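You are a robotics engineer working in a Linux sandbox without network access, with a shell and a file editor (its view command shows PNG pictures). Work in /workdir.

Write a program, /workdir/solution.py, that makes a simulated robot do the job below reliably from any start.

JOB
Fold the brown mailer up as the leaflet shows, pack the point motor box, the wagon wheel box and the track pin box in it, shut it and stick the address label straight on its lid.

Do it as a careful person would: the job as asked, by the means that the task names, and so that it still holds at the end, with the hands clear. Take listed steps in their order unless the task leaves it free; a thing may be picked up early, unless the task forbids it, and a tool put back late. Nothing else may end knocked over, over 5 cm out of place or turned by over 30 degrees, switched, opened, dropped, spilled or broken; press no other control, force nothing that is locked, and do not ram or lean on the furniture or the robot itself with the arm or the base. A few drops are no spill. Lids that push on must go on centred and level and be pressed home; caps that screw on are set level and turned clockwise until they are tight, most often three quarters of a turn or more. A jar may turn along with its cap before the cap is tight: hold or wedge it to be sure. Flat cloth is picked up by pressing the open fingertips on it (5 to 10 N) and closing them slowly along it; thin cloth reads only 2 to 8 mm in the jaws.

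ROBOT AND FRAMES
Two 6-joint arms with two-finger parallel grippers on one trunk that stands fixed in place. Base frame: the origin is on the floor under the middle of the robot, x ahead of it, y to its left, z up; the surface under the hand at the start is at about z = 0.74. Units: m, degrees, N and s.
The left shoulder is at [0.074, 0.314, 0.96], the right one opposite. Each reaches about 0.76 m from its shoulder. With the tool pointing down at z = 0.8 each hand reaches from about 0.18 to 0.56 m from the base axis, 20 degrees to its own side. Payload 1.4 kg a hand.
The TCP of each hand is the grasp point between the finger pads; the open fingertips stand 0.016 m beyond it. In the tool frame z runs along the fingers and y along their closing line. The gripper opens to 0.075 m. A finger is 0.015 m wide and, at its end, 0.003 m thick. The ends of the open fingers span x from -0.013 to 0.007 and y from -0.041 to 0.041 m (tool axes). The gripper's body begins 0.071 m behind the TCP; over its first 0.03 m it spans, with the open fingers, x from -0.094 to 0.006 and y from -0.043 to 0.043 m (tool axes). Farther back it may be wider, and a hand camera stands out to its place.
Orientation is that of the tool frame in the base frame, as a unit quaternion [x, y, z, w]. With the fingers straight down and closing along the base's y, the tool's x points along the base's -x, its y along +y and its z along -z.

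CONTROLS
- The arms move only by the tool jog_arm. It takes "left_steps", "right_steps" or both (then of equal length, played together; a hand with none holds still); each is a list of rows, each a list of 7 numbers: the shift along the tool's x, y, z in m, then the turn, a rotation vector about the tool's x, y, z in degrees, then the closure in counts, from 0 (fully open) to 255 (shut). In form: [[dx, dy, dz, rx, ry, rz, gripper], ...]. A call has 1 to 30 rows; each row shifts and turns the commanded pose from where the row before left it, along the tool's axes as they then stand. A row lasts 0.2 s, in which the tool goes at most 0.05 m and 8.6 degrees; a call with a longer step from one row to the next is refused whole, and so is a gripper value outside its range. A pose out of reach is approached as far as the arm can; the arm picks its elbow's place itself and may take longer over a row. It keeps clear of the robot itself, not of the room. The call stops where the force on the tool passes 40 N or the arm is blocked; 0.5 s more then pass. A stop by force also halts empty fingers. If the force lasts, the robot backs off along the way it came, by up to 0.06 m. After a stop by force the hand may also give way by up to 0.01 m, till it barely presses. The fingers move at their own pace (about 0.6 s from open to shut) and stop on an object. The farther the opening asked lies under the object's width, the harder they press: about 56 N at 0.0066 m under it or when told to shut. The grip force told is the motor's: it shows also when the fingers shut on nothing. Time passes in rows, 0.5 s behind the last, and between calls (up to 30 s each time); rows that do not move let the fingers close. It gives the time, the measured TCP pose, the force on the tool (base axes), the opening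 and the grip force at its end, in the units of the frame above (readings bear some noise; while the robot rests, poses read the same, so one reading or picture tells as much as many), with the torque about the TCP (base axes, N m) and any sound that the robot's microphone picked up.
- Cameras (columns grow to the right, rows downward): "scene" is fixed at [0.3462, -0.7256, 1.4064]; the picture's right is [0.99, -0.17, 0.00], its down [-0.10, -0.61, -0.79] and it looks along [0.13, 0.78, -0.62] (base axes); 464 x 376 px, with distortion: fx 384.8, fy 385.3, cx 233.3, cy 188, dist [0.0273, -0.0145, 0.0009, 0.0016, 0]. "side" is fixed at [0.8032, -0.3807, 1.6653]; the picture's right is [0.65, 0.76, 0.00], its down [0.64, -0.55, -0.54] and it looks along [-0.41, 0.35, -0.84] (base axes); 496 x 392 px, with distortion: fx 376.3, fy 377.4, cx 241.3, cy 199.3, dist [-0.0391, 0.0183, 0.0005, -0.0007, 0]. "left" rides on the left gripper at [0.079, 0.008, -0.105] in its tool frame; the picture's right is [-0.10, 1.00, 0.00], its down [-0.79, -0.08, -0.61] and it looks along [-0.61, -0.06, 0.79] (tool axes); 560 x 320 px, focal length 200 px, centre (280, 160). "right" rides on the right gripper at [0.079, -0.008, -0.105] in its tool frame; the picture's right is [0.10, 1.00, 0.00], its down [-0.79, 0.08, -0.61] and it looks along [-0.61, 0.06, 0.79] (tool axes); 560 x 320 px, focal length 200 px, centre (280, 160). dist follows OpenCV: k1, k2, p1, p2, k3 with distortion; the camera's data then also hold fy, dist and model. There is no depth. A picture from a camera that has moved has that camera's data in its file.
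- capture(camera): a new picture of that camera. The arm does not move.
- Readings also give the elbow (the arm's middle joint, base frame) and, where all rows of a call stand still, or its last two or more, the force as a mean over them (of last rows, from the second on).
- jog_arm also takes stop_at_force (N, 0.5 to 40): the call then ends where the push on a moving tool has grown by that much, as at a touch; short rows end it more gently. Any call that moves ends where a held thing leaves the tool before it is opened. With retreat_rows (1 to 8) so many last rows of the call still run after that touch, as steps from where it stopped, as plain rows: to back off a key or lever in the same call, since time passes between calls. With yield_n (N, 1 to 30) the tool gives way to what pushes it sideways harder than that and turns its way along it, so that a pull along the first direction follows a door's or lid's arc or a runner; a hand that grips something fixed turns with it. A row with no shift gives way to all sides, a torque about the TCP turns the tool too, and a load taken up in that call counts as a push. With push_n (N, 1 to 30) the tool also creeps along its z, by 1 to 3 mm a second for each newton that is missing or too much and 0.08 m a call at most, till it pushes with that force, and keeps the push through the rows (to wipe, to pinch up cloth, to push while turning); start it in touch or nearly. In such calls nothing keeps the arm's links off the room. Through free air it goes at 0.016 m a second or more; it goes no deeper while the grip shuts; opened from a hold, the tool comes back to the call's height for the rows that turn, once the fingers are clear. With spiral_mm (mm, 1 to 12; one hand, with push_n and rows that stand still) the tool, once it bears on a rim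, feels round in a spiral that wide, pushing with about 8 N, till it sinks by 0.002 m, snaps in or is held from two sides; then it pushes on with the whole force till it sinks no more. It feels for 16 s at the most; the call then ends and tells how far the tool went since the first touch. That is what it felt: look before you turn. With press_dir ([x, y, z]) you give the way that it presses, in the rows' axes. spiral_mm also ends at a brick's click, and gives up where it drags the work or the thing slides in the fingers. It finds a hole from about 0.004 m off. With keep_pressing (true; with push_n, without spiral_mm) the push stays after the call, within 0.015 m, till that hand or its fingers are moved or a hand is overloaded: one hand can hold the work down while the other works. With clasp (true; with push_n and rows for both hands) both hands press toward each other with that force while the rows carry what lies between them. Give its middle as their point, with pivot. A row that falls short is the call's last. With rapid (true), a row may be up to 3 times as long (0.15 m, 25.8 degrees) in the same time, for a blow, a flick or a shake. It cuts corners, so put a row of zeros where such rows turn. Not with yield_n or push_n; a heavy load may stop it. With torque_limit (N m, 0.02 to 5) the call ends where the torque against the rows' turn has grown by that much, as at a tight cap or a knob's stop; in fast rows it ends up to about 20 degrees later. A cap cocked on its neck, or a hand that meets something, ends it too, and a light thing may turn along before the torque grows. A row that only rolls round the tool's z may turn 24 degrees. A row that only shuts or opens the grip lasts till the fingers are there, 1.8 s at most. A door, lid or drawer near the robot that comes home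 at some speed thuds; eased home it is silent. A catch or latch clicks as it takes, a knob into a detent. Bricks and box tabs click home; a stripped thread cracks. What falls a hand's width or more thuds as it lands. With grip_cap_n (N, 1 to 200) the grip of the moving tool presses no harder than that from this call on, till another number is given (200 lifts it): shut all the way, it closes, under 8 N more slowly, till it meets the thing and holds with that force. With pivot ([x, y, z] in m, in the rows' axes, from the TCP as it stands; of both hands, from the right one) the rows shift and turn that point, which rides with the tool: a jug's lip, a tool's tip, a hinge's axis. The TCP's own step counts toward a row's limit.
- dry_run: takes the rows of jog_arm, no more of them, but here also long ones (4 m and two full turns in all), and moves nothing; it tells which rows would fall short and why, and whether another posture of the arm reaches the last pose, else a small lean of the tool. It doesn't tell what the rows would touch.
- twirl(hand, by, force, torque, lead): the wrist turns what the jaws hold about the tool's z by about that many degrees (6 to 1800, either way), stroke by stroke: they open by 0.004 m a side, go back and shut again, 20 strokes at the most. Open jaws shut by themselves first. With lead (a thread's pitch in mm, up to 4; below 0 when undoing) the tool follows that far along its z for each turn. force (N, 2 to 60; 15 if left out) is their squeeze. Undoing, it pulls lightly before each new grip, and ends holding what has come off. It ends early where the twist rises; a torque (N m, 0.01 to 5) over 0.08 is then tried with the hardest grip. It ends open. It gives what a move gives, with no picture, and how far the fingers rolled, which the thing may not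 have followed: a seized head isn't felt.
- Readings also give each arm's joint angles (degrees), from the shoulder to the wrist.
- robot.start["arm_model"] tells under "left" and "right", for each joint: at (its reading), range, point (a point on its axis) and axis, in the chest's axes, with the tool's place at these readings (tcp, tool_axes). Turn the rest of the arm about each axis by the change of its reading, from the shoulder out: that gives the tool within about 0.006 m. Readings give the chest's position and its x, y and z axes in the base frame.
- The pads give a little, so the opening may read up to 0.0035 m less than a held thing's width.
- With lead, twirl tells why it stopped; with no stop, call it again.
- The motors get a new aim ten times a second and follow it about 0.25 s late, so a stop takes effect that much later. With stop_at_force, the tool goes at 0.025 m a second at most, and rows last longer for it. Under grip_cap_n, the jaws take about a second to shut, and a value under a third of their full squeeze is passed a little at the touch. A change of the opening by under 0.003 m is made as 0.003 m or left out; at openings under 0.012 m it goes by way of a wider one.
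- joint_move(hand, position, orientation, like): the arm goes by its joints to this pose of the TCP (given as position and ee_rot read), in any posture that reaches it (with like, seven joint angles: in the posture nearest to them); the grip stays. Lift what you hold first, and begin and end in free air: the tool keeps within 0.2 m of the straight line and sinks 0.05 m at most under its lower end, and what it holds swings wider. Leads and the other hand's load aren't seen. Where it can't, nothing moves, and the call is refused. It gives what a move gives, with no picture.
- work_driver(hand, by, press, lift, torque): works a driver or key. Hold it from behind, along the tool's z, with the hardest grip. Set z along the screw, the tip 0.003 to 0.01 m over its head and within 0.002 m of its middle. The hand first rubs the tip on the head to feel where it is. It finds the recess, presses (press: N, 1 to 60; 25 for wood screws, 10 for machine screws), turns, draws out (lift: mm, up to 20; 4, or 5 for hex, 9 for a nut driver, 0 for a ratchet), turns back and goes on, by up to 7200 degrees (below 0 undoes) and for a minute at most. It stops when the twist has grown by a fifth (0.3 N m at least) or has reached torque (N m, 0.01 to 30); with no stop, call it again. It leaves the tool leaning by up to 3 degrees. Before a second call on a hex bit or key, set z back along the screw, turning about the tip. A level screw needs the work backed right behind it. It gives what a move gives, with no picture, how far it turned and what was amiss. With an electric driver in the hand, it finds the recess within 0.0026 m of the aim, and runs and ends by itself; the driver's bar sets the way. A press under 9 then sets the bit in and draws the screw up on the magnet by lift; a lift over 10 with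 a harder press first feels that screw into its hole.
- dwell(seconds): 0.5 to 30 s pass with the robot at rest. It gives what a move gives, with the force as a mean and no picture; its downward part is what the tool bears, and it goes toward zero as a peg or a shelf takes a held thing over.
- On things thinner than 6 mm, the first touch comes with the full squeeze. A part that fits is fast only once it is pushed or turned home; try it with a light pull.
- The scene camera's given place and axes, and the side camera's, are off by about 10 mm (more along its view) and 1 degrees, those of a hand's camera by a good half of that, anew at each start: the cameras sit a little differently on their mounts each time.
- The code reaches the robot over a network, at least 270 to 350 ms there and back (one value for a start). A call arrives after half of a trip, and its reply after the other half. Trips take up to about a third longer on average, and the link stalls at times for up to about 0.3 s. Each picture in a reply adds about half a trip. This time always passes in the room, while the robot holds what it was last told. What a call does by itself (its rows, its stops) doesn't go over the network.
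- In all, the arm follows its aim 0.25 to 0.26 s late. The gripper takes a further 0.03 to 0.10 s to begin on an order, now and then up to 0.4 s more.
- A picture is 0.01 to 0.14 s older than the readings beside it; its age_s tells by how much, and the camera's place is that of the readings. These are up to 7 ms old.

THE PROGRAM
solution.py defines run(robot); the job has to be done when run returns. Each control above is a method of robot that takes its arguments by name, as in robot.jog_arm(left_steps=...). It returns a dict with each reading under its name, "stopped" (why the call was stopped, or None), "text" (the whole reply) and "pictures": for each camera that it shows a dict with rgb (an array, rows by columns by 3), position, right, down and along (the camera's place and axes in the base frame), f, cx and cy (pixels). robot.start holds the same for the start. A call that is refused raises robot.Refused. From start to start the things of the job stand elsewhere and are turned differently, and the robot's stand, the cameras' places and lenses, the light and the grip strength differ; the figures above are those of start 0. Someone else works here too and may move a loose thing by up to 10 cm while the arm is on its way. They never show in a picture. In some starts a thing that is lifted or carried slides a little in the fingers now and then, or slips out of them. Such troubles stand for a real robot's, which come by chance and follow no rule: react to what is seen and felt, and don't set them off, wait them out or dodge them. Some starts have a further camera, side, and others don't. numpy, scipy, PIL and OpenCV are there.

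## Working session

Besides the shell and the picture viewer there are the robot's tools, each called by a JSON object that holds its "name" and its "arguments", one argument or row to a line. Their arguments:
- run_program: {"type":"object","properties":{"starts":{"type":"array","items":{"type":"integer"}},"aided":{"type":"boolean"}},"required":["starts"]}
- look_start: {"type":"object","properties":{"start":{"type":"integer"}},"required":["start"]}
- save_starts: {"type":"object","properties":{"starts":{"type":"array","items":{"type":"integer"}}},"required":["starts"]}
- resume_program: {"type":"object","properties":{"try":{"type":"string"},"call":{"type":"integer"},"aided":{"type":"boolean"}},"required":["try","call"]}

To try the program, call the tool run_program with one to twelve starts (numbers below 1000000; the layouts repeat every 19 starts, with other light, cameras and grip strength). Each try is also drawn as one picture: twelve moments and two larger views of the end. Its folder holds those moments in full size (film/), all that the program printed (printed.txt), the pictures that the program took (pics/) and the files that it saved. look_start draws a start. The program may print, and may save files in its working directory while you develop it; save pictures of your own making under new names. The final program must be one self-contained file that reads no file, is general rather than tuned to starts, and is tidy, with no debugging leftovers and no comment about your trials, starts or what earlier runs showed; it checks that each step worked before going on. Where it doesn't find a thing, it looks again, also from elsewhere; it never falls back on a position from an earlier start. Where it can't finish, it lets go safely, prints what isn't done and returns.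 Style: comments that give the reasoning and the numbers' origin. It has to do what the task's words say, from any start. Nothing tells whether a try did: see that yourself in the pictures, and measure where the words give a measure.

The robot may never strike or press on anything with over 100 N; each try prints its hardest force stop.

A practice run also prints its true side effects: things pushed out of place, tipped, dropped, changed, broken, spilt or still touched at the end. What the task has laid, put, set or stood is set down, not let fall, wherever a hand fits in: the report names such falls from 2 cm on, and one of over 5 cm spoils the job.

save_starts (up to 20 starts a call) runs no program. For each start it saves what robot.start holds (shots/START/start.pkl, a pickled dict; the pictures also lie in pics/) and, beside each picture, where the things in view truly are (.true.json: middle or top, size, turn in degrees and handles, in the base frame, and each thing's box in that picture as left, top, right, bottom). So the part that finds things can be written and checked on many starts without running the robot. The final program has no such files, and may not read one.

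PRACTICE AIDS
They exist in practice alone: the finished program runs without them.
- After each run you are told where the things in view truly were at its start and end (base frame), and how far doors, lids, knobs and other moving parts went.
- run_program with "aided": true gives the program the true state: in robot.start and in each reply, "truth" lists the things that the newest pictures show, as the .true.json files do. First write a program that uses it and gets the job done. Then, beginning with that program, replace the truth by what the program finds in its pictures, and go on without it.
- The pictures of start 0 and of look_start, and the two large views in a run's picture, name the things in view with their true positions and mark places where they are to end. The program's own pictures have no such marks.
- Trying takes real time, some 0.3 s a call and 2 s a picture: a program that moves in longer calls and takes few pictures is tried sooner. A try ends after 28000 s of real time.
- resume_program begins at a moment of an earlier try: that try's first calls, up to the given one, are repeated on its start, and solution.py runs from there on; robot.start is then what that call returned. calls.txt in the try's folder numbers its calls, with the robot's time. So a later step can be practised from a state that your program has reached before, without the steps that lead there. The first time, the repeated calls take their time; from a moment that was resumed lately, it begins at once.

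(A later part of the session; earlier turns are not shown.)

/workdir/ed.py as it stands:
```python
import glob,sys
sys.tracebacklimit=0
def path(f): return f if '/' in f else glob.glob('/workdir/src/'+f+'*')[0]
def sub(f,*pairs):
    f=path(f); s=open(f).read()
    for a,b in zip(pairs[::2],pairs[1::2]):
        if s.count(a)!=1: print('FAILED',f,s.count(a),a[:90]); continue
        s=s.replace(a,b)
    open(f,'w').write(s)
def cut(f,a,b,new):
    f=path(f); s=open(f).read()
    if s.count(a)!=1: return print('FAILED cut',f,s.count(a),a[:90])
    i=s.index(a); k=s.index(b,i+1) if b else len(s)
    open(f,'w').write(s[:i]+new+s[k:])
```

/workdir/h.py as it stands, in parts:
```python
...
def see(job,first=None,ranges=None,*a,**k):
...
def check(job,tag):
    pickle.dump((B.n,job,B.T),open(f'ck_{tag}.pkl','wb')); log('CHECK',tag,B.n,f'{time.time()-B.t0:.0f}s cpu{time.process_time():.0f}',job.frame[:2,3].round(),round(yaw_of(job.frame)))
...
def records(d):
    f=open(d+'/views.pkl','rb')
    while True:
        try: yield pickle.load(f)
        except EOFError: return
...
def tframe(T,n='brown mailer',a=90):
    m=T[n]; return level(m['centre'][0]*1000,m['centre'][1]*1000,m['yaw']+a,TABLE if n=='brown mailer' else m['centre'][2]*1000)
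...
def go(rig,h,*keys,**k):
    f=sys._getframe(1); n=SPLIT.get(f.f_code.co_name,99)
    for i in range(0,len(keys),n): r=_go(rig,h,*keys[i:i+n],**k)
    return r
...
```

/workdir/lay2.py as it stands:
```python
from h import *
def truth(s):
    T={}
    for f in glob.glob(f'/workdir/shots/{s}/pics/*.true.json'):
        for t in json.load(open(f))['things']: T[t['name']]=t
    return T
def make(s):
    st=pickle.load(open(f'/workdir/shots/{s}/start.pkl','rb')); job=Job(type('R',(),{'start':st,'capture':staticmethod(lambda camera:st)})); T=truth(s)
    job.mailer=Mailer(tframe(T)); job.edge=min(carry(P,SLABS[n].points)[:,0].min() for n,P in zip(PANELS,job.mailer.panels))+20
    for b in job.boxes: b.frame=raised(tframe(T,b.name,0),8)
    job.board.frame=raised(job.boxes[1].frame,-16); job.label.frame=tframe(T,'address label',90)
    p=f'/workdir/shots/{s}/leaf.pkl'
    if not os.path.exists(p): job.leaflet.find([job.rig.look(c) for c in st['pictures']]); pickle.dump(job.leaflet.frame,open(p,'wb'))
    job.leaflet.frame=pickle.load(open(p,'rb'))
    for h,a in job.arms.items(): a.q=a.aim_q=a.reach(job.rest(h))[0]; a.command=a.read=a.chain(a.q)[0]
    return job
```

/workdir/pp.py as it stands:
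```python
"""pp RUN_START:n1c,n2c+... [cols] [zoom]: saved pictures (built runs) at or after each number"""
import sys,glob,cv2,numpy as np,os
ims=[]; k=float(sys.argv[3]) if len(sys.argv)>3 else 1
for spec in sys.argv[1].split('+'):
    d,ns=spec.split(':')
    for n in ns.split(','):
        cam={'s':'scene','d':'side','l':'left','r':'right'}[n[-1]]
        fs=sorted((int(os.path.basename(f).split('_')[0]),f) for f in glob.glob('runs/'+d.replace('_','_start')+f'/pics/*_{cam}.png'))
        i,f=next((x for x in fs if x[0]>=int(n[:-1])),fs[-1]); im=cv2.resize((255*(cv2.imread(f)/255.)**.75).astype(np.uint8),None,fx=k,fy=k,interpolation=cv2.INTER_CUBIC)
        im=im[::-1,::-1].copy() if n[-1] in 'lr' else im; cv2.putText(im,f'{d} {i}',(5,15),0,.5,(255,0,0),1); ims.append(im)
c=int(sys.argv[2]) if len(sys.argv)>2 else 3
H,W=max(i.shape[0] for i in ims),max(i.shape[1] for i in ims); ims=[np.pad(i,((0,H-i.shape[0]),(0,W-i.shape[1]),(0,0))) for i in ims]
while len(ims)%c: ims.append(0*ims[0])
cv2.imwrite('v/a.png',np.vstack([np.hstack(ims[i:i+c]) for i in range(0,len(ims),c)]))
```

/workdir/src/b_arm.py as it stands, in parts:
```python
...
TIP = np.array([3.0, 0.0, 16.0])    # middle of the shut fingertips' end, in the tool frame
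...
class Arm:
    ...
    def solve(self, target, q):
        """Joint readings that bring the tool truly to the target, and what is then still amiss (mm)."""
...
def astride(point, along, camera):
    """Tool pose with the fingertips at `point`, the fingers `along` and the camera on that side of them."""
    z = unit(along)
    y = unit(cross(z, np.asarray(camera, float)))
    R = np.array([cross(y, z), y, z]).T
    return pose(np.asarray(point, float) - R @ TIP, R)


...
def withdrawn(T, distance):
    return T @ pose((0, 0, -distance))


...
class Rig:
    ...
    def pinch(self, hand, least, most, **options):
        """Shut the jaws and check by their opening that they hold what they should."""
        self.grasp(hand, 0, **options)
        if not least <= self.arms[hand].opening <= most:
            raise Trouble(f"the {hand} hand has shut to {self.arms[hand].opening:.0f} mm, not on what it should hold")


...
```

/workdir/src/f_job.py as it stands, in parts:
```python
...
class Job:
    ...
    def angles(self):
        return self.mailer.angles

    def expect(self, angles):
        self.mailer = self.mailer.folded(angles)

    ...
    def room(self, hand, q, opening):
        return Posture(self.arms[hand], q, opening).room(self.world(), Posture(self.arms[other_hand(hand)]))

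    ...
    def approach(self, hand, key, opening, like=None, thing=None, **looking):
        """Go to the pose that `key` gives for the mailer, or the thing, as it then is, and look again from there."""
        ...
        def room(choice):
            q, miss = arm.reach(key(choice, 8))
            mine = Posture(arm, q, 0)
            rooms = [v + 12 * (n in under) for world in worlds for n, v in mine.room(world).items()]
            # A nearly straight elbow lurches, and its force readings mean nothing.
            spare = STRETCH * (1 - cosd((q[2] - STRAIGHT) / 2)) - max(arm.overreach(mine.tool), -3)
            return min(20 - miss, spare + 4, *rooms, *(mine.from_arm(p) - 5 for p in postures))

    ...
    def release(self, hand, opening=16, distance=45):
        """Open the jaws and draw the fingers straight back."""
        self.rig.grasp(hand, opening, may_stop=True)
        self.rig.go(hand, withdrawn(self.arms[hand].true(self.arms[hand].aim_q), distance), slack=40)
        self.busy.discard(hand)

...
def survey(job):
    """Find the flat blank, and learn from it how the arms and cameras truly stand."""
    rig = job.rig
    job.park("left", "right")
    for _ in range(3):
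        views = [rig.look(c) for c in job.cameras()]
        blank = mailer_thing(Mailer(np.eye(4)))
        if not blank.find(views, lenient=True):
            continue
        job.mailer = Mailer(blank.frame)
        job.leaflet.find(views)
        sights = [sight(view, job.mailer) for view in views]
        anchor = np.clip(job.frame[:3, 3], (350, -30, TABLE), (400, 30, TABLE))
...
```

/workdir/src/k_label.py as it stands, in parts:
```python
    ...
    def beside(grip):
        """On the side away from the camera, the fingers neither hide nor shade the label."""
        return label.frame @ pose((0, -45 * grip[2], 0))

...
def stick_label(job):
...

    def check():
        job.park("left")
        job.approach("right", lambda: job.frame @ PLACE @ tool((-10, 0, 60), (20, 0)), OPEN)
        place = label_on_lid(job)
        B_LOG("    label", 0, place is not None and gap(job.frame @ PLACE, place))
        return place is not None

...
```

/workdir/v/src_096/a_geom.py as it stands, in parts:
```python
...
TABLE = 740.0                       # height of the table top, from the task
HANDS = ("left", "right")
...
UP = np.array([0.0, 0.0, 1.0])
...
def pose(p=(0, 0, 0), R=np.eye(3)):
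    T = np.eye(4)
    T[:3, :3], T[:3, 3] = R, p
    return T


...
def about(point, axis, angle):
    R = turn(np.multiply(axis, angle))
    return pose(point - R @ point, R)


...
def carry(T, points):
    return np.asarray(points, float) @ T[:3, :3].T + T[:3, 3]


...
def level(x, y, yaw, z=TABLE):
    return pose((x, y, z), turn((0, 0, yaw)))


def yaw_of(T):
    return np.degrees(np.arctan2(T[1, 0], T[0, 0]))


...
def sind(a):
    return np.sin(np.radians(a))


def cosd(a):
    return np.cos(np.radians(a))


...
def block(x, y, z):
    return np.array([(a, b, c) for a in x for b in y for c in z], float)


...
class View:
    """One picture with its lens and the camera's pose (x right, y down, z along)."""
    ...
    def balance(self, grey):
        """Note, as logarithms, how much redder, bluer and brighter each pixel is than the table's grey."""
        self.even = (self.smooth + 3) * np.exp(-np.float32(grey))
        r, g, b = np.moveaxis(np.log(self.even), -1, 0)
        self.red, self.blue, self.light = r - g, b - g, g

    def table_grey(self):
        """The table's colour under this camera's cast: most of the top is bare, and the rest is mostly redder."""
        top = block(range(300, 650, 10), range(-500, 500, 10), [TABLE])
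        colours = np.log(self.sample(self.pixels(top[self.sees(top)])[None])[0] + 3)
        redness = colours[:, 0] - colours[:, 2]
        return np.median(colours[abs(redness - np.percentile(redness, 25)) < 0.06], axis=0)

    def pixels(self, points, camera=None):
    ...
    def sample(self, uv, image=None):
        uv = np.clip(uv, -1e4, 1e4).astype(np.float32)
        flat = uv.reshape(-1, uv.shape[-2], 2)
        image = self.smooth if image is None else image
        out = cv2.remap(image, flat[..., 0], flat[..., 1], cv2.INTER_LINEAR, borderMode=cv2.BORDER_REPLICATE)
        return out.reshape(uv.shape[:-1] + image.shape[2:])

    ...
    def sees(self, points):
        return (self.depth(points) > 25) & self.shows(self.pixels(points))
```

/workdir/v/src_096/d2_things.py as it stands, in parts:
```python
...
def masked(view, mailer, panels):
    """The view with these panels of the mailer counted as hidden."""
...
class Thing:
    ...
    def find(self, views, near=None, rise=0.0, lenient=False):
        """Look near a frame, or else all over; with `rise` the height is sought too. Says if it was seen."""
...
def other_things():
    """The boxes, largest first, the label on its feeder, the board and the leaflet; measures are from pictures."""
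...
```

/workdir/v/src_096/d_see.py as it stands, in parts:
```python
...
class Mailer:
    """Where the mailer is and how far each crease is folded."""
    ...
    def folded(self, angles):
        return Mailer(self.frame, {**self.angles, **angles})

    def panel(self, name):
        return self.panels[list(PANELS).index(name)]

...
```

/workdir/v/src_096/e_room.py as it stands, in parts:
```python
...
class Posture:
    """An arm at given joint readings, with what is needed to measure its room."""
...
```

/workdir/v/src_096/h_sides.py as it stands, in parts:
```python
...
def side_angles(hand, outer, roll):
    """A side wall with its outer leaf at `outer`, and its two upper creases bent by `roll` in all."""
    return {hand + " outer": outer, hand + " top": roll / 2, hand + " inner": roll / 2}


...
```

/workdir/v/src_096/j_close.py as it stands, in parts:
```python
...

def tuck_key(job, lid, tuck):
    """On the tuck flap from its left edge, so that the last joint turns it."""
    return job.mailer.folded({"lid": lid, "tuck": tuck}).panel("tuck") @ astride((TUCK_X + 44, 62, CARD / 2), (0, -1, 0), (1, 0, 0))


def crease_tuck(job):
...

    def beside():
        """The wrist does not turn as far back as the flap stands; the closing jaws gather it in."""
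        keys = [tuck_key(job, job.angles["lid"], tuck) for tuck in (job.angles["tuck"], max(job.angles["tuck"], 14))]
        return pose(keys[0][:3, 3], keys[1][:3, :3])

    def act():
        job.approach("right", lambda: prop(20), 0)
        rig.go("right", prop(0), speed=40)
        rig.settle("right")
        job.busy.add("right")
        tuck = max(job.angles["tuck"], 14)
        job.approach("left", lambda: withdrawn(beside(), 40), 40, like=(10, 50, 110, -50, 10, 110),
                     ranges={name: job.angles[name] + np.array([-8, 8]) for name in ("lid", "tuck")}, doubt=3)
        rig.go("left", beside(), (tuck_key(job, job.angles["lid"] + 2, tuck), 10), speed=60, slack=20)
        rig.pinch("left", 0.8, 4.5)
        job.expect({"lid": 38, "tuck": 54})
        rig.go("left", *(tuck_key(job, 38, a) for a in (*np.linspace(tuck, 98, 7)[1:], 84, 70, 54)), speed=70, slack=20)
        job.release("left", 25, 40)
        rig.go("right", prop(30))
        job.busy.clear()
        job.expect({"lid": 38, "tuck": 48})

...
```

```bash
cd /workdir; cat > t64.py <<'E'
from h import *
import lay2
job=pickle.load(open('runs/097_start85/ck_cal.pkl','rb'))[1]
arm=job.arms['left']; print(arm.errors)
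TR={'front':90,'back':90,**{f'{h} {e} ear':90 for h in HANDS for e in('front','back')},**side_angles('left',90,180),**side_angles('right',90,180),'left wing':87,'right wing':87}
for b in job.boxes: b.frame=None
job.board.frame=None
def tk(lid,tuck,s): return job.mailer.folded({"lid": lid, "tuck": tuck}).panel("tuck") @ astride((TUCK_X + 44, 62, CARD / 2), (-sind(s), -cosd(s), 0), (1, 0, 0))
for x,y,yaw in((468,-10,0),(447,-10,-6),(447,-10,0),(447,10,-8),(430,-10,-10),(485,-30,8),(440,-30,8)):
  for lid,tuck in((38,0),(52,0),(25,-5),(60,10)):
    job.mailer=Mailer(level(x,y,yaw,TABLE),{**TR,'lid':lid,'tuck':tuck}); out=[]
    for s in(0,10,20,30):
        t=max(tuck,14); b=pose(tk(lid,tuck,s)[:3,3],tk(lid,t,s)[:3,:3])
        keys=[withdrawn(b,40),b,tk(lid+2,t,s)]+[tk(38,a,s) for a in(40,70,98)]+[withdrawn(tk(38,54,s),40)]
        q=np.array((10, 50, 110, -50, 10, 110.)); ms=[]; rm=99; qs=[]
        for k in keys:
            q,m=arm.solve(k,q); ms.append(m); qs.append(q); rm=min(rm,*[v for n,v in Posture(arm,q,25).room({}).items()])
        out.append(f"{s}: {ms[0]:2.0f} {max(ms[1:]):2.0f} r{rm:2.0f} q{qs[0][3]:.0f},{min(q[4] for q in qs):.0f},{qs[0][5]:.0f}")
    print(x,y,yaw,lid,tuck,' | '.join(out))
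E
python3 t64.py; grep -h "CHECK wings\|CHECK pin" runs/09[45]_*/log.txt | awk '{print $2,$6,$7,$8,$9}' | paste - - | head -24
```

```text
[-0.2  0.6 -0.1  1.4  0.2 -1.5  0.   0.   0.   0.5  0.4 -0.1  5.  -7.5 -3.   0.  -1.   0.1  1.4 -2.5 -3.9  0.3  0.   0.3]
468 -10 0 38 0 0:  4  6 r45 q-63,4,116 | 10:  0 21 r44 q-40,11,98 | 20:  0 44 r48 q-35,21,96 | 30:  0 68 r36 q-32,28,97
468 -10 0 52 0 0:  3  3 r45 q-86,4,116 | 10:  0 21 r44 q-65,12,96 | 20:  0 44 r48 q-64,21,95 | 30:  0 68 r36 q-65,28,95
468 -10 0 25 -5 0:  6 10 r45 q-40,4,116 | 10:  0 21 r44 q-16,11,99 | 20:  0 44 r48 q-9,21,97 | 30:  0 68 r36 q-5,28,97
468 -10 0 60 10 0:  3  3 r45 q-86,4,104 | 10:  0 21 r44 q-81,12,95 | 20:  0 44 r35 q-84,21,94 | 30:  2 68 r15 q-86,28,93
447 -10 -6 38 0 0: 10 21 r45 q83,4,0 | 10:  0 21 r44 q-3,5,70 | 20:  0 44 r47 q-17,15,83 | 30:  0 67 r41 q-21,21,88
447 -10 -6 52 0 0:  9 21 r45 q83,4,-20 | 10:  0 21 r44 q-34,5,74 | 20:  0 44 r47 q-50,15,85 | 30:  0 67 r41 q-55,21,89
447 -10 -6 25 -5 0: 11 21 r45 q83,4,20 | 10:  0 21 r44 q22,5,70 | 20:  0 44 r47 q10,15,82 | 30:  0 67 r41 q7,21,87
447 -10 -6 60 10 0:  8 21 r45 q83,4,-32 | 10:  0 21 r44 q-58,5,79 | 20:  0 44 r36 q-73,15,87 | 30:  0 67 r21 q-81,21,89
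447 -10 0 38 0 0:  4  6 r45 q-67,4,116 | 10:  0 23 r46 q-43,11,98 | 20:  0 47 r38 q-37,21,96 | 30:  0 71 r23 q-33,28,97
447 -10 0 52 0 0:  3  3 r45 q-86,4,113 | 10:  0 23 r46 q-68,12,97 | 20:  0 47 r38 q-68,21,95 | 30:  0 71 r23 q-68,28,96
447 -10 0 25 -5 0:  6 11 r45 q-44,4,116 | 10:  0 23 r46 q-19,11,100 | 20:  0 47 r38 q-11,21,97 | 30:  0 71 r23 q-6,28,98
447 -10 0 60 10 0:  3  4 r45 q-86,4,100 | 10:  0 23 r34 q-85,12,95 | 20:  1 47 r23 q-86,21,93 | 30:  6 71 r-3 q-86,28,92
447 10 -8 38 0 0: 19 19 r50 q83,4,-0 | 10:  0 21 r43 q51,4,27 | 20:  0 43 r45 q5,9,66 | 30:  0 66 r41 q-8,16,78
447 10 -8 52 0 0: 18 19 r50 q83,4,-20 | 10:  0 21 r43 q41,4,16 | 20:  0 43 r45 q-28,9,69 | 30:  0 66 r41 q-43,16,80
447 10 -8 25 -5 0: 20 19 r50 q83,4,19 | 10:  0 21 r43 q64,4,36 | 20:  0 43 r45 q29,9,66 | 30:  0 66 r41 q19,16,77
447 10 -8 60 10 0: 17 19 r50 q83,4,-32 | 10:  3 21 r43 q39,4,5 | 20:  0 43 r39 q-53,9,73 | 30:  0 66 r23 q-70,16,83
430 -10 -10 38 0 0: 17 16 r50 q83,4,-1 | 10:  0 21 r44 q39,4,37 | 20:  0 44 r46 q-1,10,70 | 30:  0 67 r36 q-11,17,80
430 -10 -10 52 0 0: 16 16 r50 q83,4,-21 | 10:  0 21 r44 q21,4,31 | 20:  0 44 r46 q-34,10,73 | 30:  0 67 r36 q-47,17,82
430 -10 -10 25 -5 0: 17 16 r50 q83,4,18 | 10:  0 21 r44 q55,4,43 | 20:  0 44 r46 q24,10,70 | 30:  0 67 r36 q16,17,80
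430 -10 -10 60 10 0: 15 16 r50 q83,4,-33 | 10:  4 21 r44 q9,4,29 | 20:  0 44 r35 q-60,10,77 | 30:  0 67 r19 q-74,17,85
485 -30 8 38 0 0: 10 14 r45 q-65,13,116 | 10:  0 22 r46 q-64,23,115 | 20:  0 46 r48 q-53,34,110 | 30:  0 70 r25 q-45,41,108
485 -30 8 52 0 0:  2  4 r45 q-86,14,113 | 10:  0 22 r46 q-81,25,107 | 20:  0 46 r39 q-78,34,104 | 30:  0 70 r20 q-75,41,103
485 -30 8 25 -5 0: 17 24 r45 q-41,11,116 | 10:  6 22 r46 q-40,21,116 | 20:  0 46 r48 q-32,31,114 | 30:  0 70 r25 q-20,41,111
485 -30 8 60 10 0:  5  6 r45 q-86,14,102 | 10:  6 22 r40 q-86,25,98 | 20:  8 46 r30 q-86,34,97 | 30: 10 70 r 1 q-86,41,97
440 -30 8 38 0 0: 10 15 r47 q-72,14,116 | 10:  0 29 r31 q-71,24,116 | 20:  0 54 r16 q-59,35,111 | 30:  0 78 r 4 q-48,42,110
440 -30 8 52 0 0:  7 10 r47 q-86,15,108 | 10:  3 29 r31 q-86,25,106 | 20:  0 54 r 2 q-86,35,105 | 30:  0 78 r-0 q-82,42,104
440 -30 8 25 -5 0: 18 25 r47 q-47,12,116 | 10:  6 29 r31 q-45,21,116 | 20:  0 54 r16 q-36,32,115 | 30:  0 78 r 4 q-23,42,113
440 -30 8 60 10 0: 11 13 r28 q-86,15,96 | 10: 13 29 r23 q-86,25,94 | 20: 16 54 r-5 q-86,35,94 | 30: 19 78 r-3 q-86,42,96
pin [473. -15.] 1 	wings [478. -14.] 0 
pin [473. -10.] -2 	wings [458. -10.] -1 
pin [469. -10.] 1 	wings [471. -8.] 2 
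pin [468. -13.] -1 	wings [468. -6.] 0 
pin [461. -11.] 1 	wings [471. -12.] -1 
pin [469. -12.] 0 	wings [476. -14.] -1 
pin [472. -12.] -1 	wings [475. -11.] -2 
pin [463. -12.] 0 	wings [463. -6.] 1 
pin [466. -10.] 0 	wings [469. -10.] 0 
pin [466. -11.] 0 	wings [467. -12.] 1 
pin [466. -11.] 0 	wings [471. -9.] 2 
pin [466. -12.] -1 	wings [471. -10.] 0 
pin [472. -13.] -2 	wings [475. -16.] -3 
pin [469. -10.] 1 	wings [469. -12.] 0 
pin [471. -10.] 1 	wings [473. -8.] 0 
pin [472. -9.] -1 	wings [471. -9.] 0 
pin [474. -15.] 0 	wings [468. -4.] 2 
```

```bash
cd /workdir; cat > e1.py <<'E'
from ed import *
sub('j_close','''def tuck_key(job, lid, tuck):
    """On the tuck flap from its left edge, so that the last joint turns it."""
    return job.mailer.folded({"lid": lid, "tuck": tuck}).panel("tuck") @ astride((TUCK_X + 44, 62, CARD / 2), (0, -1, 0), (1, 0, 0))
''','''def tuck_key(job, lid, tuck, twist):
    """On the tuck flap from its left edge, so that the last joint turns it; `twist` turns the hand about the vertical."""
    T = job.mailer.folded({"lid": lid, "tuck": tuck}).panel("tuck") @ astride((TUCK_X + 44, 62, CARD / 2), (0, -1, 0), (1, 0, 0))
    return about(carry(T, TIP), UP, twist) @ T
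''','''    rig = job.rig

    def prop(back):''','''    rig, posture = job.rig, (10, 50, 110, -50, 10, 110)     # the wrist lies level, turned as far in as it goes

    def prop(back):''','''    def beside():''','''    def beside(twist):''','''tuck_key(job, job.angles["lid"], tuck) for tuck in''','''tuck_key(job, job.angles["lid"], tuck, twist) for tuck in''')
cut('j_close','''        tuck = max(job.angles["tuck"], 14)
''','''    def check():
        job.see("left", {"lid": (20, 70)''','''        # If the mailer lies askew, the hand keeps the heading that its wrist allows; card and joints give the difference.
        twist = min(range(-9, 16, 3), key=lambda t: job.arms["left"].solve(beside(t), posture)[1] + abs(t))
        job.approach("left", lambda: withdrawn(beside(twist), 40), 40, like=posture,
                     ranges={name: job.angles[name] + np.array([-8, 8]) for name in ("lid", "tuck")}, doubt=3)
        lid, tuck = job.angles["lid"], max(job.angles["tuck"], 14)
        rig.go("left", beside(twist), (tuck_key(job, lid + 2, tuck, twist), 10), speed=60, slack=25)
        rig.pinch("left", 0.8, 4.5)
        lid = max(lid - 2, 38)
        job.expect({"lid": lid, "tuck": 54})
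        rig.go("left", *(tuck_key(job, lid, a, twist) for a in (*np.linspace(tuck, 98, 7)[1:], 84, 70, 54)), speed=70, slack=25)
        job.release("left", 25, 40)
        rig.go("right", prop(30))
        job.busy.clear()
        job.expect({"tuck": 48})

''')
E
python3 e1.py; grep -n "def about" -A6 src/a_geom.py
cat > t64.py <<'E'
from h import *
job=pickle.load(open('runs/097_start85/ck_cal.pkl','rb'))[1]
arm=job.arms['left']; P=(10, 50, 110, -50, 10, 110.)
TR={'front':90,'back':90,**{f'{h} {e} ear':90 for h in HANDS for e in('front','back')},**side_angles('left',90,180),**side_angles('right',90,180),'left wing':87,'right wing':87}
tk=lambda *a:tuck_key(job,*a)
for x,y,yaw in((468,-10,0),(468,-4,2),(475,-16,-3),(447,-10,-6),(447,10,-8),(430,-10,-10),(485,-30,8),(440,-30,8)):
  out=[]
  for lid,tuck in((38,0),(52,0),(25,-5),(60,10)):
    job.mailer=Mailer(level(x,y,yaw,TABLE),{**TR,'lid':lid,'tuck':tuck})
    t=max(tuck,14); B_=lambda s:pose(tk(lid,tuck,s)[:3,3],tk(lid,t,s)[:3,:3])
    s=min(range(-9,16,3),key=lambda s:arm.solve(B_(s),P)[1]+abs(s)); b=B_(s); L=max(lid-2,38)
    keys=[withdrawn(b,40),b,tk(lid+2,t,s)]+[tk(L,a,s) for a in(28,40,55,70,84,98,84,70,54)]+[withdrawn(tk(L,54,s),40)]
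    q=np.array(P); ms=[]; qs=[]
    for k in keys: q,m=arm.solve(k,q); ms.append(m); qs.append(q)
    qs=np.array(qs); out.append(f"tw{s}: {ms[0]:2.0f} {max(ms[1:]):2.0f} q3 {qs[:,3].min():.0f}..{qs[:,3].max():.0f}")
  print(x,y,yaw,' | '.join(out))
E
python3 t64.py
```

```text
61:def about(point, axis, angle):
62-    R = turn(np.multiply(axis, angle))
63-    return pose(point - R @ point, R)
64-
65-
66-def inverse(T):
67-    return pose(-T[:3, :3].T @ T[:3, 3], T[:3, :3].T)
468 -10 0 tw0:  4  6 q3 -85..-62 | tw0:  3  3 q3 -86..-86 | tw-3: 13 11 q3 -86..-37 | tw0:  3  3 q3 -86..-86
468 -4 2 tw0:  3  7 q3 -84..-63 | tw0:  0  2 q3 -86..-86 | tw-3: 10  8 q3 -86..-39 | tw0:  1  3 q3 -86..-86
475 -16 -3 tw0: 10 10 q3 -86..-59 | tw0: 11 10 q3 -86..-82 | tw0: 11 10 q3 -86..-35 | tw0: 10 10 q3 -86..-86
447 -10 -6 tw0: 10 21 q3 -86..83 | tw3: 15 14 q3 -86..-86 | tw0: 11 21 q3 -86..83 | tw0:  8  8 q3 -86..83
447 10 -8 tw6:  9 20 q3 -86..83 | tw0: 18 18 q3 83..83 | tw0: 20 19 q3 83..83 | tw0: 17 17 q3 83..83
430 -10 -10 tw6: 19 17 q3 -86..-65 | tw6:  8  8 q3 -86..83 | tw3: 11 25 q3 -86..83 | tw6:  7  8 q3 -86..83
485 -30 8 tw0: 10 14 q3 -86..-63 | tw0:  2  4 q3 -86..-86 | tw-9:  6 12 q3 -81..-36 | tw0:  5  6 q3 -86..-86
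440 -30 8 tw0: 10 15 q3 -86..-70 | tw0:  7 10 q3 -86..-86 | tw-9:  6 14 q3 -86..-42 | tw0: 11 13 q3 -86..-86
```

```bash
cd /workdir; cat > e1.py <<'E'
from ed import *
sub('j_close','''        # If the mailer lies askew, the hand keeps the heading that its wrist allows; card and joints give the difference.
        twist = min(range(-9, 16, 3), key=lambda t: job.arms["left"].solve(beside(t), posture)[1] + abs(t))
''','''        # The wrist's middle joint is kept at 4 degrees, just short of its end, also if the mailer lies askew.
        twist = np.clip(20 + 4 - job.arms["left"].solve(beside(20), posture)[0][4], -6, 16)
''')
E
python3 e1.py; sed -i 's/    s=min(range(-9,16,3),key=lambda s:arm.solve(B_(s),P)\[1\]+abs(s)); /    s=np.clip(24-arm.solve(B_(20),P)[0][4],-6,16); /; s/tw{s}/tw{s:.0f}/' t64.py; python3 t64.py
```

```text
468 -10 0 tw-4: 14 14 q3 -86..-60 | tw-5: 15 15 q3 -86..-83 | tw-0:  7 10 q3 -86..-38 | tw-4: 14 14 q3 -86..-86
468 -4 2 tw-5: 19 14 q3 -86..-61 | tw-6: 15 15 q3 -86..-84 | tw-2:  7 10 q3 -86..-39 | tw-6: 15 14 q3 -86..-86
475 -16 -3 tw-1: 13 13 q3 -86..-58 | tw-2: 16 15 q3 -86..-81 | tw2:  7 10 q3 -84..-36 | tw-1: 14 14 q3 -86..-86
447 -10 -6 tw3: 14 14 q3 -86..-63 | tw3: 16 15 q3 -86..-86 | tw5:  8  9 q3 -86..-40 | tw3: 14 14 q3 -86..-86
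447 10 -8 tw8: 18 15 q3 -86..-65 | tw8:  9  9 q3 -86..83 | tw9:  9 11 q3 -86..-41 | tw9:  9  9 q3 -86..83
430 -10 -10 tw7: 14 15 q3 -86..-65 | tw7: 15  9 q3 -86..83 | tw8:  9 11 q3 -86..-42 | tw8: 24 10 q3 -86..83
485 -30 8 tw-6:  6 10 q3 -82..-60 | tw-6:  0  1 q3 -86..-85 | tw-6:  9 16 q3 -82..-37 | tw-6:  2  3 q3 -86..-86
440 -30 8 tw-6:  6 11 q3 -86..-67 | tw-6:  3  6 q3 -86..-86 | tw-6: 10 18 q3 -86..-43 | tw-6:  6  8 q3 -86..-86
```

```bash
cd /workdir; cat > e1.py <<'E'
from ed import *
sub('j_close','''        # The wrist's middle joint is kept at 4 degrees, just short of its end, also if the mailer lies askew.
        twist = np.clip(20 + 4 - job.arms["left"].solve(beside(20), posture)[0][4], -6, 16)
''','''        # The wrist's middle joint is kept at 4 degrees, just short of its end, also if the mailer lies askew.
        a, b = (job.arms["left"].solve(beside(twist), posture)[0][4] for twist in (15, 25))
        twist = np.clip(15 + (4 - a) * 10 / (b - a), -6, 16)
''')
E
python3 e1.py; sed -i 's/    s=np.clip(24-arm.solve(B_(20),P)\[0\]\[4\],-6,16); /    a,b=(arm.solve(B_(s),P)[0][4] for s in(15,25)); s=np.clip(15+(4-a)*10\/(b-a),-6,16); /' t64.py; python3 t64.py
```

```text
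468 -10 0 tw-2:  8  8 q3 -86..-61 | tw-3: 11 11 q3 -86..-84 | tw-1:  8  9 q3 -86..-38 | tw-3: 11 11 q3 -86..-86
468 -4 2 tw-3:  8  7 q3 -86..-62 | tw-4: 10 10 q3 -86..-85 | tw-2:  8  9 q3 -86..-39 | tw-4: 10 10 q3 -86..-86
475 -16 -3 tw0:  9  9 q3 -86..-59 | tw-1: 12 12 q3 -86..-82 | tw1:  9  9 q3 -86..-36 | tw-1: 13 12 q3 -86..-86
447 -10 -6 tw3: 12 12 q3 -86..-63 | tw3: 14 14 q3 -86..-86 | tw4: 11 11 q3 -86..-40 | tw3: 20 10 q3 -86..83
447 10 -8 tw8: 14 15 q3 -86..-65 | tw8:  9  9 q3 -86..83 | tw8: 12 15 q3 -86..-41 | tw8:  8  8 q3 -86..83
430 -10 -10 tw7: 14 15 q3 -86..-65 | tw7: 16  9 q3 -86..83 | tw7: 12 14 q3 -86..-41 | tw7:  8  8 q3 -86..83
485 -30 8 tw-6:  6 10 q3 -82..-60 | tw-6:  0  1 q3 -86..-85 | tw-6:  9 16 q3 -82..-37 | tw-6:  2  3 q3 -86..-86
440 -30 8 tw-6:  6 11 q3 -86..-67 | tw-6:  3  6 q3 -86..-86 | tw-6: 10 18 q3 -86..-43 | tw-6:  6  8 q3 -86..-86
```

```bash
cd /workdir; cat >> t64.py <<'E'
for x,y,yaw in((468,-10,0),(447,-10,-6),(447,10,-8)):
  for lid,tuck in((38,0),(52,0)):
    job.mailer=Mailer(level(x,y,yaw,TABLE),{**TR,'lid':lid,'tuck':tuck}); t=14; B_=lambda s:pose(tk(lid,tuck,s)[:3,3],tk(lid,t,s)[:3,:3])
    print(x,y,yaw,lid,' | '.join('%d: %s %.0f'%(s,arm.solve(B_(s),P)[0][3:].round(),arm.solve(B_(s),P)[1]) for s in(0,3,6,10,15,25)))
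E
python3 t64.py | tail -6
```

```text
468 -10 0 38 0: [-62.   8. 116.] 6 | 3: [-63.  10. 116.] 8 | 6: [-65.  13. 116.] 10 | 10: [-66.  17. 116.] 13 | 15: [-69.  23. 116.] 16 | 25: [-74.  34. 116.] 23
468 -10 0 52 0: [-86.   9. 116.] 1 | 3: [-86.  11. 115.] 1 | 6: [-86.  14. 114.] 2 | 10: [-86.  18. 113.] 4 | 15: [-86.  23. 111.] 7 | 25: [-86.  34. 109.] 14
447 -10 -6 38 0: [-62.   4. 116.] 5 | 3: [-63.   5. 116.] 4 | 6: [-64.   7. 116.] 6 | 10: [-66.  11. 116.] 8 | 15: [-68.  16. 116.] 12 | 25: [-73.  27. 116.] 19
447 -10 -6 52 0: [-86.   4. 116.] 4 | 3: [-86.   5. 116.] 0 | 6: [-86.   8. 115.] 1 | 10: [-86.  12. 113.] 2 | 15: [-86.  16. 111.] 5 | 25: [-86.  27. 109.] 12
447 10 -8 38 0: [83.  4.  2.] 10 | 3: [-64.   4. 116.] 11 | 6: [-64.   4. 116.] 4 | 10: [-65.   6. 116.] 5 | 15: [-68.  11. 116.] 8 | 25: [-72.  21. 116.] 15
447 10 -8 52 0: [ 83.   4. -18.] 9 | 3: [-86.   4. 116.] 11 | 6: [-86.   4. 116.] 5 | 10: [-86.   6. 114.] 1 | 15: [-86.  11. 112.] 3 | 25: [-86.  21. 108.] 9
```

```bash
cd /workdir; cat > e1.py <<'E'
from ed import *
sub('j_close','''is kept at 4 degrees, just short of its end, also if the mailer lies askew.''','''starts at 9 degrees, also if the mailer lies askew; it loses 5 on the way, and ends at 2.''','''(4 - a) * 10''','''(9 - a) * 10''')
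sub('j_close','''starts at 9 degrees, also if the mailer lies askew; it loses 5 on the way, and ends at 2.''','''goes no lower than 2 degrees and loses 5 on the way, so it starts at 9 however the mailer lies.''')
E
python3 e1.py; sed -i 's/(4-a)/(9-a)/' t64.py; python3 t64.py | head -8
```

```text
468 -10 0 tw3:  4  8 q3 -84..-63 | tw2:  0  2 q3 -86..-86 | tw4:  8 15 q3 -85..-40 | tw1:  1  3 q3 -86..-86
468 -4 2 tw2:  4  8 q3 -85..-64 | tw1:  0  2 q3 -86..-86 | tw3:  8 15 q3 -86..-40 | tw0:  1  4 q3 -86..-86
475 -16 -3 tw5:  4  8 q3 -82..-61 | tw4:  0  1 q3 -86..-85 | tw6:  8 15 q3 -83..-37 | tw4:  1  2 q3 -86..-86
447 -10 -6 tw8:  3  7 q3 -86..-65 | tw8:  1  3 q3 -86..-86 | tw9:  7 14 q3 -86..-41 | tw8:  2  4 q3 -86..-86
447 10 -8 tw13:  3  7 q3 -86..-67 | tw13:  3  3 q3 -86..-86 | tw14:  7 14 q3 -86..-43 | tw13:  3  5 q3 -86..-86
430 -10 -10 tw12:  3  7 q3 -86..-67 | tw12:  3  3 q3 -86..-86 | tw13:  7 14 q3 -86..-43 | tw12:  3  5 q3 -86..-86
485 -30 8 tw-6:  6 10 q3 -82..-60 | tw-6:  0  1 q3 -86..-85 | tw-4: 12 18 q3 -83..-37 | tw-6:  2  3 q3 -86..-86
440 -30 8 tw-6:  6 11 q3 -86..-67 | tw-6:  3  6 q3 -86..-86 | tw-5: 12 19 q3 -86..-43 | tw-6:  6  8 q3 -86..-86
```

```bash
cd /workdir; cat > t65.py <<'E'
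from h import *
import multiprocessing as mp
def one(d):
    out=[]
    try: n_prev=pickle.load(open(d+'/ck_tray.pkl','rb'))[0]
    except Exception: return out
    V=[r for r in records(d) if r[0]=='view' and r[2].hand=='left']
    for i,tag in enumerate(('motor','wheel','pin')):
        if not os.path.exists(d+f'/ck_{tag}.pkl'): break
        n,job,T=pickle.load(open(d+f'/ck_{tag}.pkl','rb')); r=[r for r in V if r[1]<=n][-1]
        b=other_things()[0][i]; out.append((d[5:],i,r[2],job.mailer,tframe(r[3],b.name,0) if b.name in r[3] else None,r[3].get(b.name)))
    return out
res=[x for o in mp.Pool(2).map(one,sorted(glob.glob('runs/09[45]_*'))) for x in o]
pickle.dump(res,open('v/inbox.pkl','wb')); print(len(res), res[0][-1])
E
python3 t65.py; python3 pp.py 096_80:660l,696l,704l,708l,712l 3; grep -n "class View" -A75 src/a_geom.py
```

```text
52 {'name': 'point motor box', 'centre': [0.478, -0.006, 0.751], 'size': [0.085, 0.05, 0.017], 'yaw': -179.0, 'tilt': 0, 'foot_top_z': [0.743, 0.76], 'n': 764}
151:class View:
152-    """One picture with its lens and the camera's pose (x right, y down, z along)."""
153-
154-    def __init__(self, picture):
155-        self.rgb = np.asarray(picture["rgb"], np.uint8)
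156-        axes = np.array([picture["right"], picture["down"], picture["along"]], float).T
157-        self.told = pose(np.multiply(picture["position"], 1000), Rotation.from_matrix(axes).as_matrix())
158-        self.pose = self.told
159-        self.f = np.array([picture["f"], picture.get("fy", picture["f"])], float)
160-        self.centre = np.array([picture["cx"], picture["cy"]], float)
161-        self.dist = np.asarray(picture.get("dist", np.zeros(5)), float)
162-        self.smooth = cv2.GaussianBlur(self.rgb.astype(np.float32), (0, 0), 0.7)
163-        self.hidden = np.zeros(self.rgb.shape[:2], np.uint8)   # pixels that the robot covers
164-        self.hand = None
165-
166-    def balance(self, grey):
167-        """Note, as logarithms, how much redder, bluer and brighter each pixel is than the table's grey."""
168-        self.even = (self.smooth + 3) * np.exp(-np.float32(grey))
169-        r, g, b = np.moveaxis(np.log(self.even), -1, 0)
170-        self.red, self.blue, self.light = r - g, b - g, g
171-
172-    def table_grey(self):
173-        """The table's colour under this camera's cast: most of the top is bare, and the rest is mostly redder."""
174-        top = block(range(300, 650, 10), range(-500, 500, 10), [TABLE])
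175-        colours = np.log(self.sample(self.pixels(top[self.sees(top)])[None])[0] + 3)
176-        redness = colours[:, 0] - colours[:, 2]
177-        return np.median(colours[abs(redness - np.percentile(redness, 25)) < 0.06], axis=0)
178-
179-    def pixels(self, points, camera=None):
180-        q = carry(inverse(self.pose if camera is None else camera), points)
181-        n = q[..., :2] / np.maximum(q[..., 2:], 1.0)
182-        if self.dist.any():
183-            k1, k2, p1, p2, k3 = self.dist[:5]
184-            x, y = n[..., 0], n[..., 1]
185-            r2 = np.minimum(x * x + y * y, 1.5)    # the polynomial folds back far outside the picture
186-            k = 1 + r2 * (k1 + r2 * (k2 + r2 * k3))
187-            n = np.stack([x * k + 2 * p1 * x * y + p2 * (r2 + 2 * x * x),
188-                          y * k + p1 * (r2 + 2 * y * y) + 2 * p2 * x * y], -1)
189-        return n * self.f + self.centre
190-
191-    def depth(self, points):
192-        return (np.asarray(points, float) - self.pose[:3, 3]) @ self.pose[:3, 2]
193-
194-    def sample(self, uv, image=None):
195-        uv = np.clip(uv, -1e4, 1e4).astype(np.float32)
196-        flat = uv.reshape(-1, uv.shape[-2], 2)
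197-        image = self.smooth if image is None else image
198-        out = cv2.remap(image, flat[..., 0], flat[..., 1], cv2.INTER_LINEAR, borderMode=cv2.BORDER_REPLICATE)
199-        return out.reshape(uv.shape[:-1] + image.shape[2:])
200-
201-    def shows(self, uv, margin=2):
202-        """Which of these pixels lie in the picture and are not covered by the robot."""
203-        h, w = self.hidden.shape
204-        inside = (uv[..., 0] > margin) & (uv[..., 0] < w - 1 - margin)
205-        inside &= (uv[..., 1] > margin) & (uv[..., 1] < h - 1 - margin)
206-        ij = np.clip(np.round(uv), 0, [w - 1, h - 1]).astype(int)
207-        return inside & (self.hidden[ij[..., 1], ij[..., 0]] == 0)
208-
209-    def sees(self, points):
210-        return (self.depth(points) > 25) & self.shows(self.pixels(points))
```

View /workdir/v/a.png

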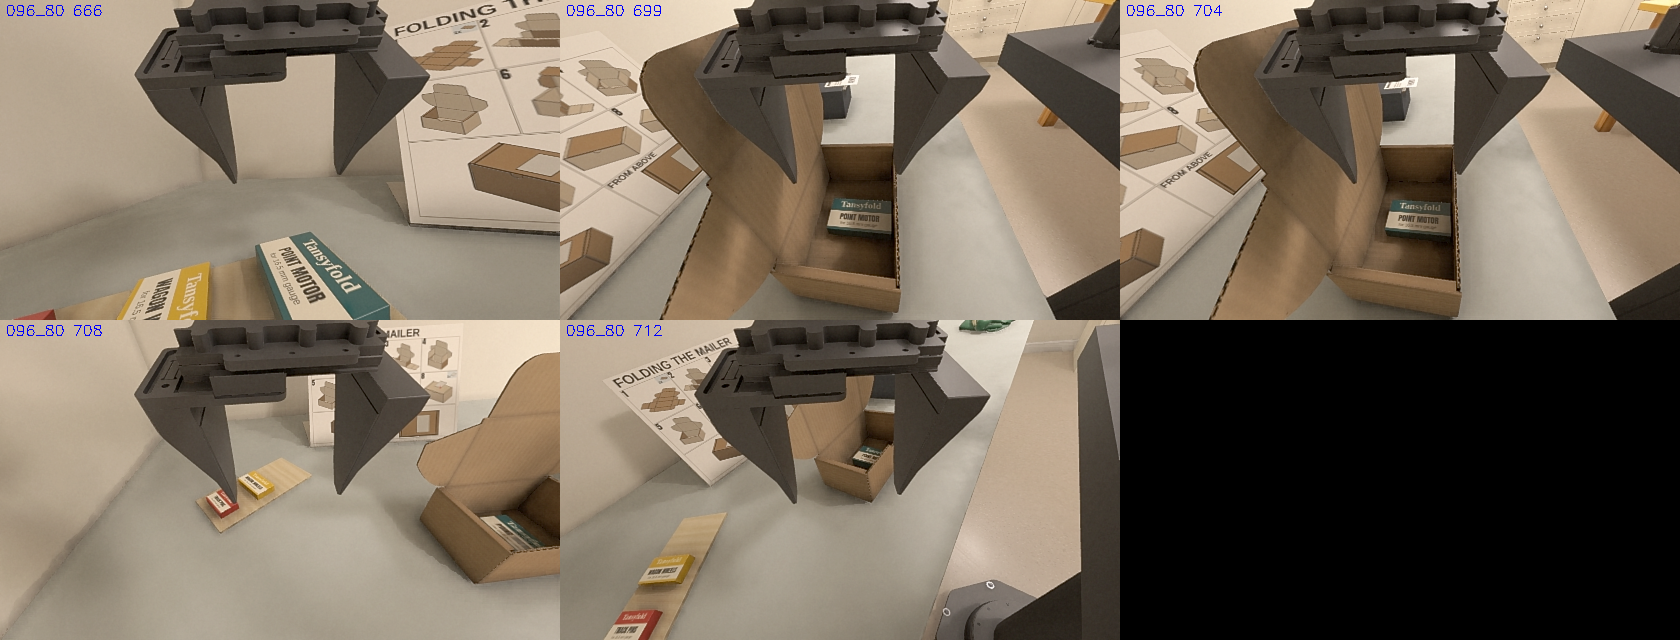

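```bash
cd /workdir; cat > t66.py <<'E'
from h import *
res=pickle.load(open('v/inbox.pkl','rb'))
def pic(s,n,c='left'):
    d=json.load(open(f'runs/096_start{s}/pics/{n:03d}_{c}.json')); d['rgb']=cv2.imread(f'runs/096_start{s}/pics/{n:03d}_{c}.png')[...,::-1]; v=View(d); v.hand=c; return v
g=pic(80,708); g0=None
fs=sorted(int(os.path.basename(f).split('_')[0]) for f in glob.glob('runs/096_start80/pics/*_left.json'))
grey=pic(80,[n for n in fs if n>0][0]).table_grey()
for n in(699,704):
    v=pic(80,n); v.balance(grey); res.append((f'096_80_{n}',0,v,Mailer(level(468,-12,0,TABLE),res[0][3].angles),None,None))
ims=[]; st={i:[] for i in range(3)}
for d,i,v,m,T,t in res:
    b=other_things()[0][i]
    ok=T is not None and b.find([v],level(*T[:2,3],yaw_of(T),t['foot_top_z'][1]*1000),2); q=getattr(b,'quality',0)
    if T is not None and not ok or T is not None and q<.55:
        ok=b.find([v],level(*T[:2,3],yaw_of(T)+180,t['foot_top_z'][1]*1000),2); q=max(q,b.quality)
    z=3+sum(x.size[2] for x in other_things()[0][:i+1])
    P=carry(m.frame,block(np.arange(-50,51,2),np.arange(-80,81,2),[z])); w=masked(v,m,[n for n in PANELS if n!='floor']); s=v.sees(P); uv=v.pixels(P)[None]
    R,Bl,L=(v.sample(uv,x)[0][s] for x in(v.red,v.blue,v.light))
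    areas=[4*int((v.sample(uv,bb.looks[0](v))[0][s]>0).sum()) for bb in other_things()[0]]
    st[i].append((q,*areas,np.median(R),np.median(Bl),np.median(L),np.percentile(R,3),np.percentile(R,97),np.percentile(R+Bl,3),s.mean()))
    if '096' in d: print(d,np.round(st[i][-1],2).tolist())
np.set_printoptions(precision=2)
for i in st: a=np.array(st[i]); print(i,len(a),'q teal yellow red medR medB medL R3 R97 RB3 seen'); print(np.percentile(a,(0,10,50,90,100),axis=0))
E
python3 t66.py
```

```text
numpy/_core/fromnumeric.py:3860: RuntimeWarning: Mean of empty slice.
  return _methods._mean(a, axis=axis, dtype=dtype,
numpy/_core/_methods.py:144: RuntimeWarning: invalid value encountered in divide
  ret = ret.dtype.type(ret / rcount)
Traceback (most recent call last):
  File "/workdir/t66.py", line 20, in <module>
    st[i].append((q,*areas,np.median(R),np.median(Bl),np.median(L),np.percentile(R,3),np.percentile(R,97),np.percentile(R+Bl,3),s.mean()))
                                                                   ~~~~~~~~~~~~~^^^^^
IndexError: index -1 is out of bounds for axis 0 with size 0
```

```bash
cd /workdir; sed -i 's/    R,Bl,L=(v.sample/    if not s.any(): print("none",d,i); continue\n    R,Bl,L=(v.sample/' t66.py; python3 t66.py
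```

```text
none 094_start44 1
none 094_start50 1Traceback (most recent call last):
  File "/workdir/t66.py", line 17, in <module>
    P=carry(m.frame,block(np.arange(-50,51,2),np.arange(-80,81,2),[z])); w=masked(v,m,[n for n in PANELS if n!='floor']); s=v.sees(P); uv=v.pixels(P)[None]
                                                                           ~~~~~~^^^^^^^^^^^^^^^^^^^^^^^^^^^^^^^^^^^^^^^
  File "/workdir/src/d2_things.py", line 27, in masked
    view = copy(view)
    return _reconstruct(x, None, *rv)
    y.__setstate__(state)
    ~~~~~~~~~~~~~~^^^^^^^
  File "/workdir/h.py", line 16, in _vset
    v.__dict__.update(d); v.rgb=cv2.imdecode(v.rgb,1); v.hidden=cv2.imdecode(v.hidden,0); v.smooth=cv2.GaussianBlur(v.rgb.astype(np.float32),(0,0),0.7); v.balance(v.grey)
                                                                                                                                                                   ^^^^^^
AttributeError: 'View' object has no attribute 'grey'
```

```bash
cd /workdir; sed -i "s/ w=masked(v,m,\[n for n in PANELS if n!='floor'\]);//" t66.py; python3 t66.py; ./lg 094_44 motor wheel; ./lg 094_50 motor wheel
```

```text
none 094_start44 1
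none 094_start50 1
096_80_699 [0.0, 956.0, 40.0, 28.0, 0.25, -0.31, -1.19, -0.17, 0.43, -0.35, 1.0]
096_80_704 [0.0, 928.0, 32.0, 40.0, 0.25, -0.31, -1.16, -0.18, 0.42, -0.36, 1.0]
0 20 q teal yellow red medR medB medL R3 R97 RB3 seen
[[   0.    928.      0.      0.      0.23   -0.38   -1.67   -0.35    0.41   -0.46    1.  ]
 [   0.46 1139.6     0.     27.6     0.23   -0.36   -1.61   -0.34    0.43   -0.42    1.  ]
 [   0.63 1494.     90.    156.      0.24   -0.31   -1.23   -0.28    0.5    -0.39    1.  ]
 [   0.7  1848.4   434.8   646.8     0.28   -0.29   -1.1    -0.19    0.54   -0.35    1.  ]
 [   0.74 2000.    504.    684.      0.28   -0.27   -1.05   -0.17    0.56   -0.33    1.  ]]
1 15 q teal yellow red medR medB medL R3 R97 RB3 seen
[[   0.47    0.   1128.      4.      0.29   -0.62   -1.87   -0.02    0.49   -1.1     1.  ]
 [   0.52    0.   1198.4    70.4     0.3    -0.59   -1.82    0.01    0.49   -1.09    1.  ]
 [   0.6   100.   1360.    196.      0.33   -0.54   -1.63    0.06    0.52   -1.04    1.  ]
 [   0.62  280.   1475.2   680.8     0.35   -0.5    -1.5     0.08    0.57   -0.91    1.  ]
 [   0.63  340.   1544.    936.      0.36   -0.46   -1.39    0.09    0.59   -0.86    1.  ]]
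2 17 q teal yellow red medR medB medL R3 R97 RB3 seen
[[   0.68    0.      4.   1828.      0.37   -0.61   -1.91    0.04    0.88   -0.93    0.99]
 [   0.7     0.    144.8  1864.      0.38   -0.58   -1.89    0.04    0.98   -0.89    1.  ]
 [   0.75   80.    244.   2152.      0.4    -0.5    -1.66    0.06    1.04   -0.66    1.  ]
 [   0.8   188.    359.2  2452.8     0.42   -0.45   -1.56    0.08    1.1    -0.53    1.  ]
 [   0.82  268.    476.   2688.      0.42   -0.42   -1.43    0.08    1.11   -0.34    1.  ]]
CHECK motor 766 1356s cpu76 [471 -13] 0
 grip 6 wagon wheel box -180.0 -0.8 45
[791] approach 1v 0.97/154 e[-1 -3 1]
 slid 0 [-3.7 0.3 2.9 -178.9] 0.9
[806] approach 1v 0.83/207 moved[3.8 0.1 0.4] e[-0 -2 -0]
CHECK wheel 823 1430s cpu80 [474 -14] 1
CHECK motor 601 1138s cpu62 [468 -11] 0
 grip 6 wagon wheel box -166.0 -0.8 45
[631] approach 1v 0.91/164 e[1 -5 -0]
 slid 0 [-1.3 -1.5 -0.5 -179.8] 0.8
[647] approach 1v 0.75/216 e[3 -4 -0]
CHECK wheel 666 1233s cpu67 [468 -11] 0
```

```bash
cd /workdir; sed -i 's/    areas=\[.*/    areas=[4*int(x.sum()) for x in (R<0,R+Bl<-.62,R>.72)]/' t66.py; python3 t66.py | cut -c1-45
```

```text
none 094_start44 1
none 094_start50 1
096_80_699 [0.0, 2008.0, 0.0, 0.0, 0.25, -0.3
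096_80_704 [0.0, 1844.0, 0.0, 0.0, 0.25, -0.3
0 20 q teal yellow red medR medB medL R3 R97 
[[   0.   1684.      0.      0.      0.23   -
 [   0.46 1865.6     0.      0.      0.23   -
 [   0.63 2272.      0.      0.      0.24   -
 [   0.7  2632.     17.6    24.4     0.28   -
 [   0.74 2704.     76.     32.      0.28   -
1 15 q teal yellow red medR medB medL R3 R97 
[[   0.47    0.   1156.      0.      0.29   -
 [   0.52   29.6  1200.8     0.      0.3    -
 [   0.6   232.   1476.      4.      0.33   -
 [   0.62  440.   1596.8    28.      0.35   -
 [   0.63  656.   1704.     28.      0.36   -
2 17 q teal yellow red medR medB medL R3 R97 
[[   0.68   24.     16.   1064.      0.37   -
 [   0.7    42.4   351.2  1200.      0.38   -
 [   0.75  188.    580.   1388.      0.4    -
 [   0.8   352.    874.4  1456.      0.42   -
 [   0.82  368.   1012.   1540.      0.42   -
```

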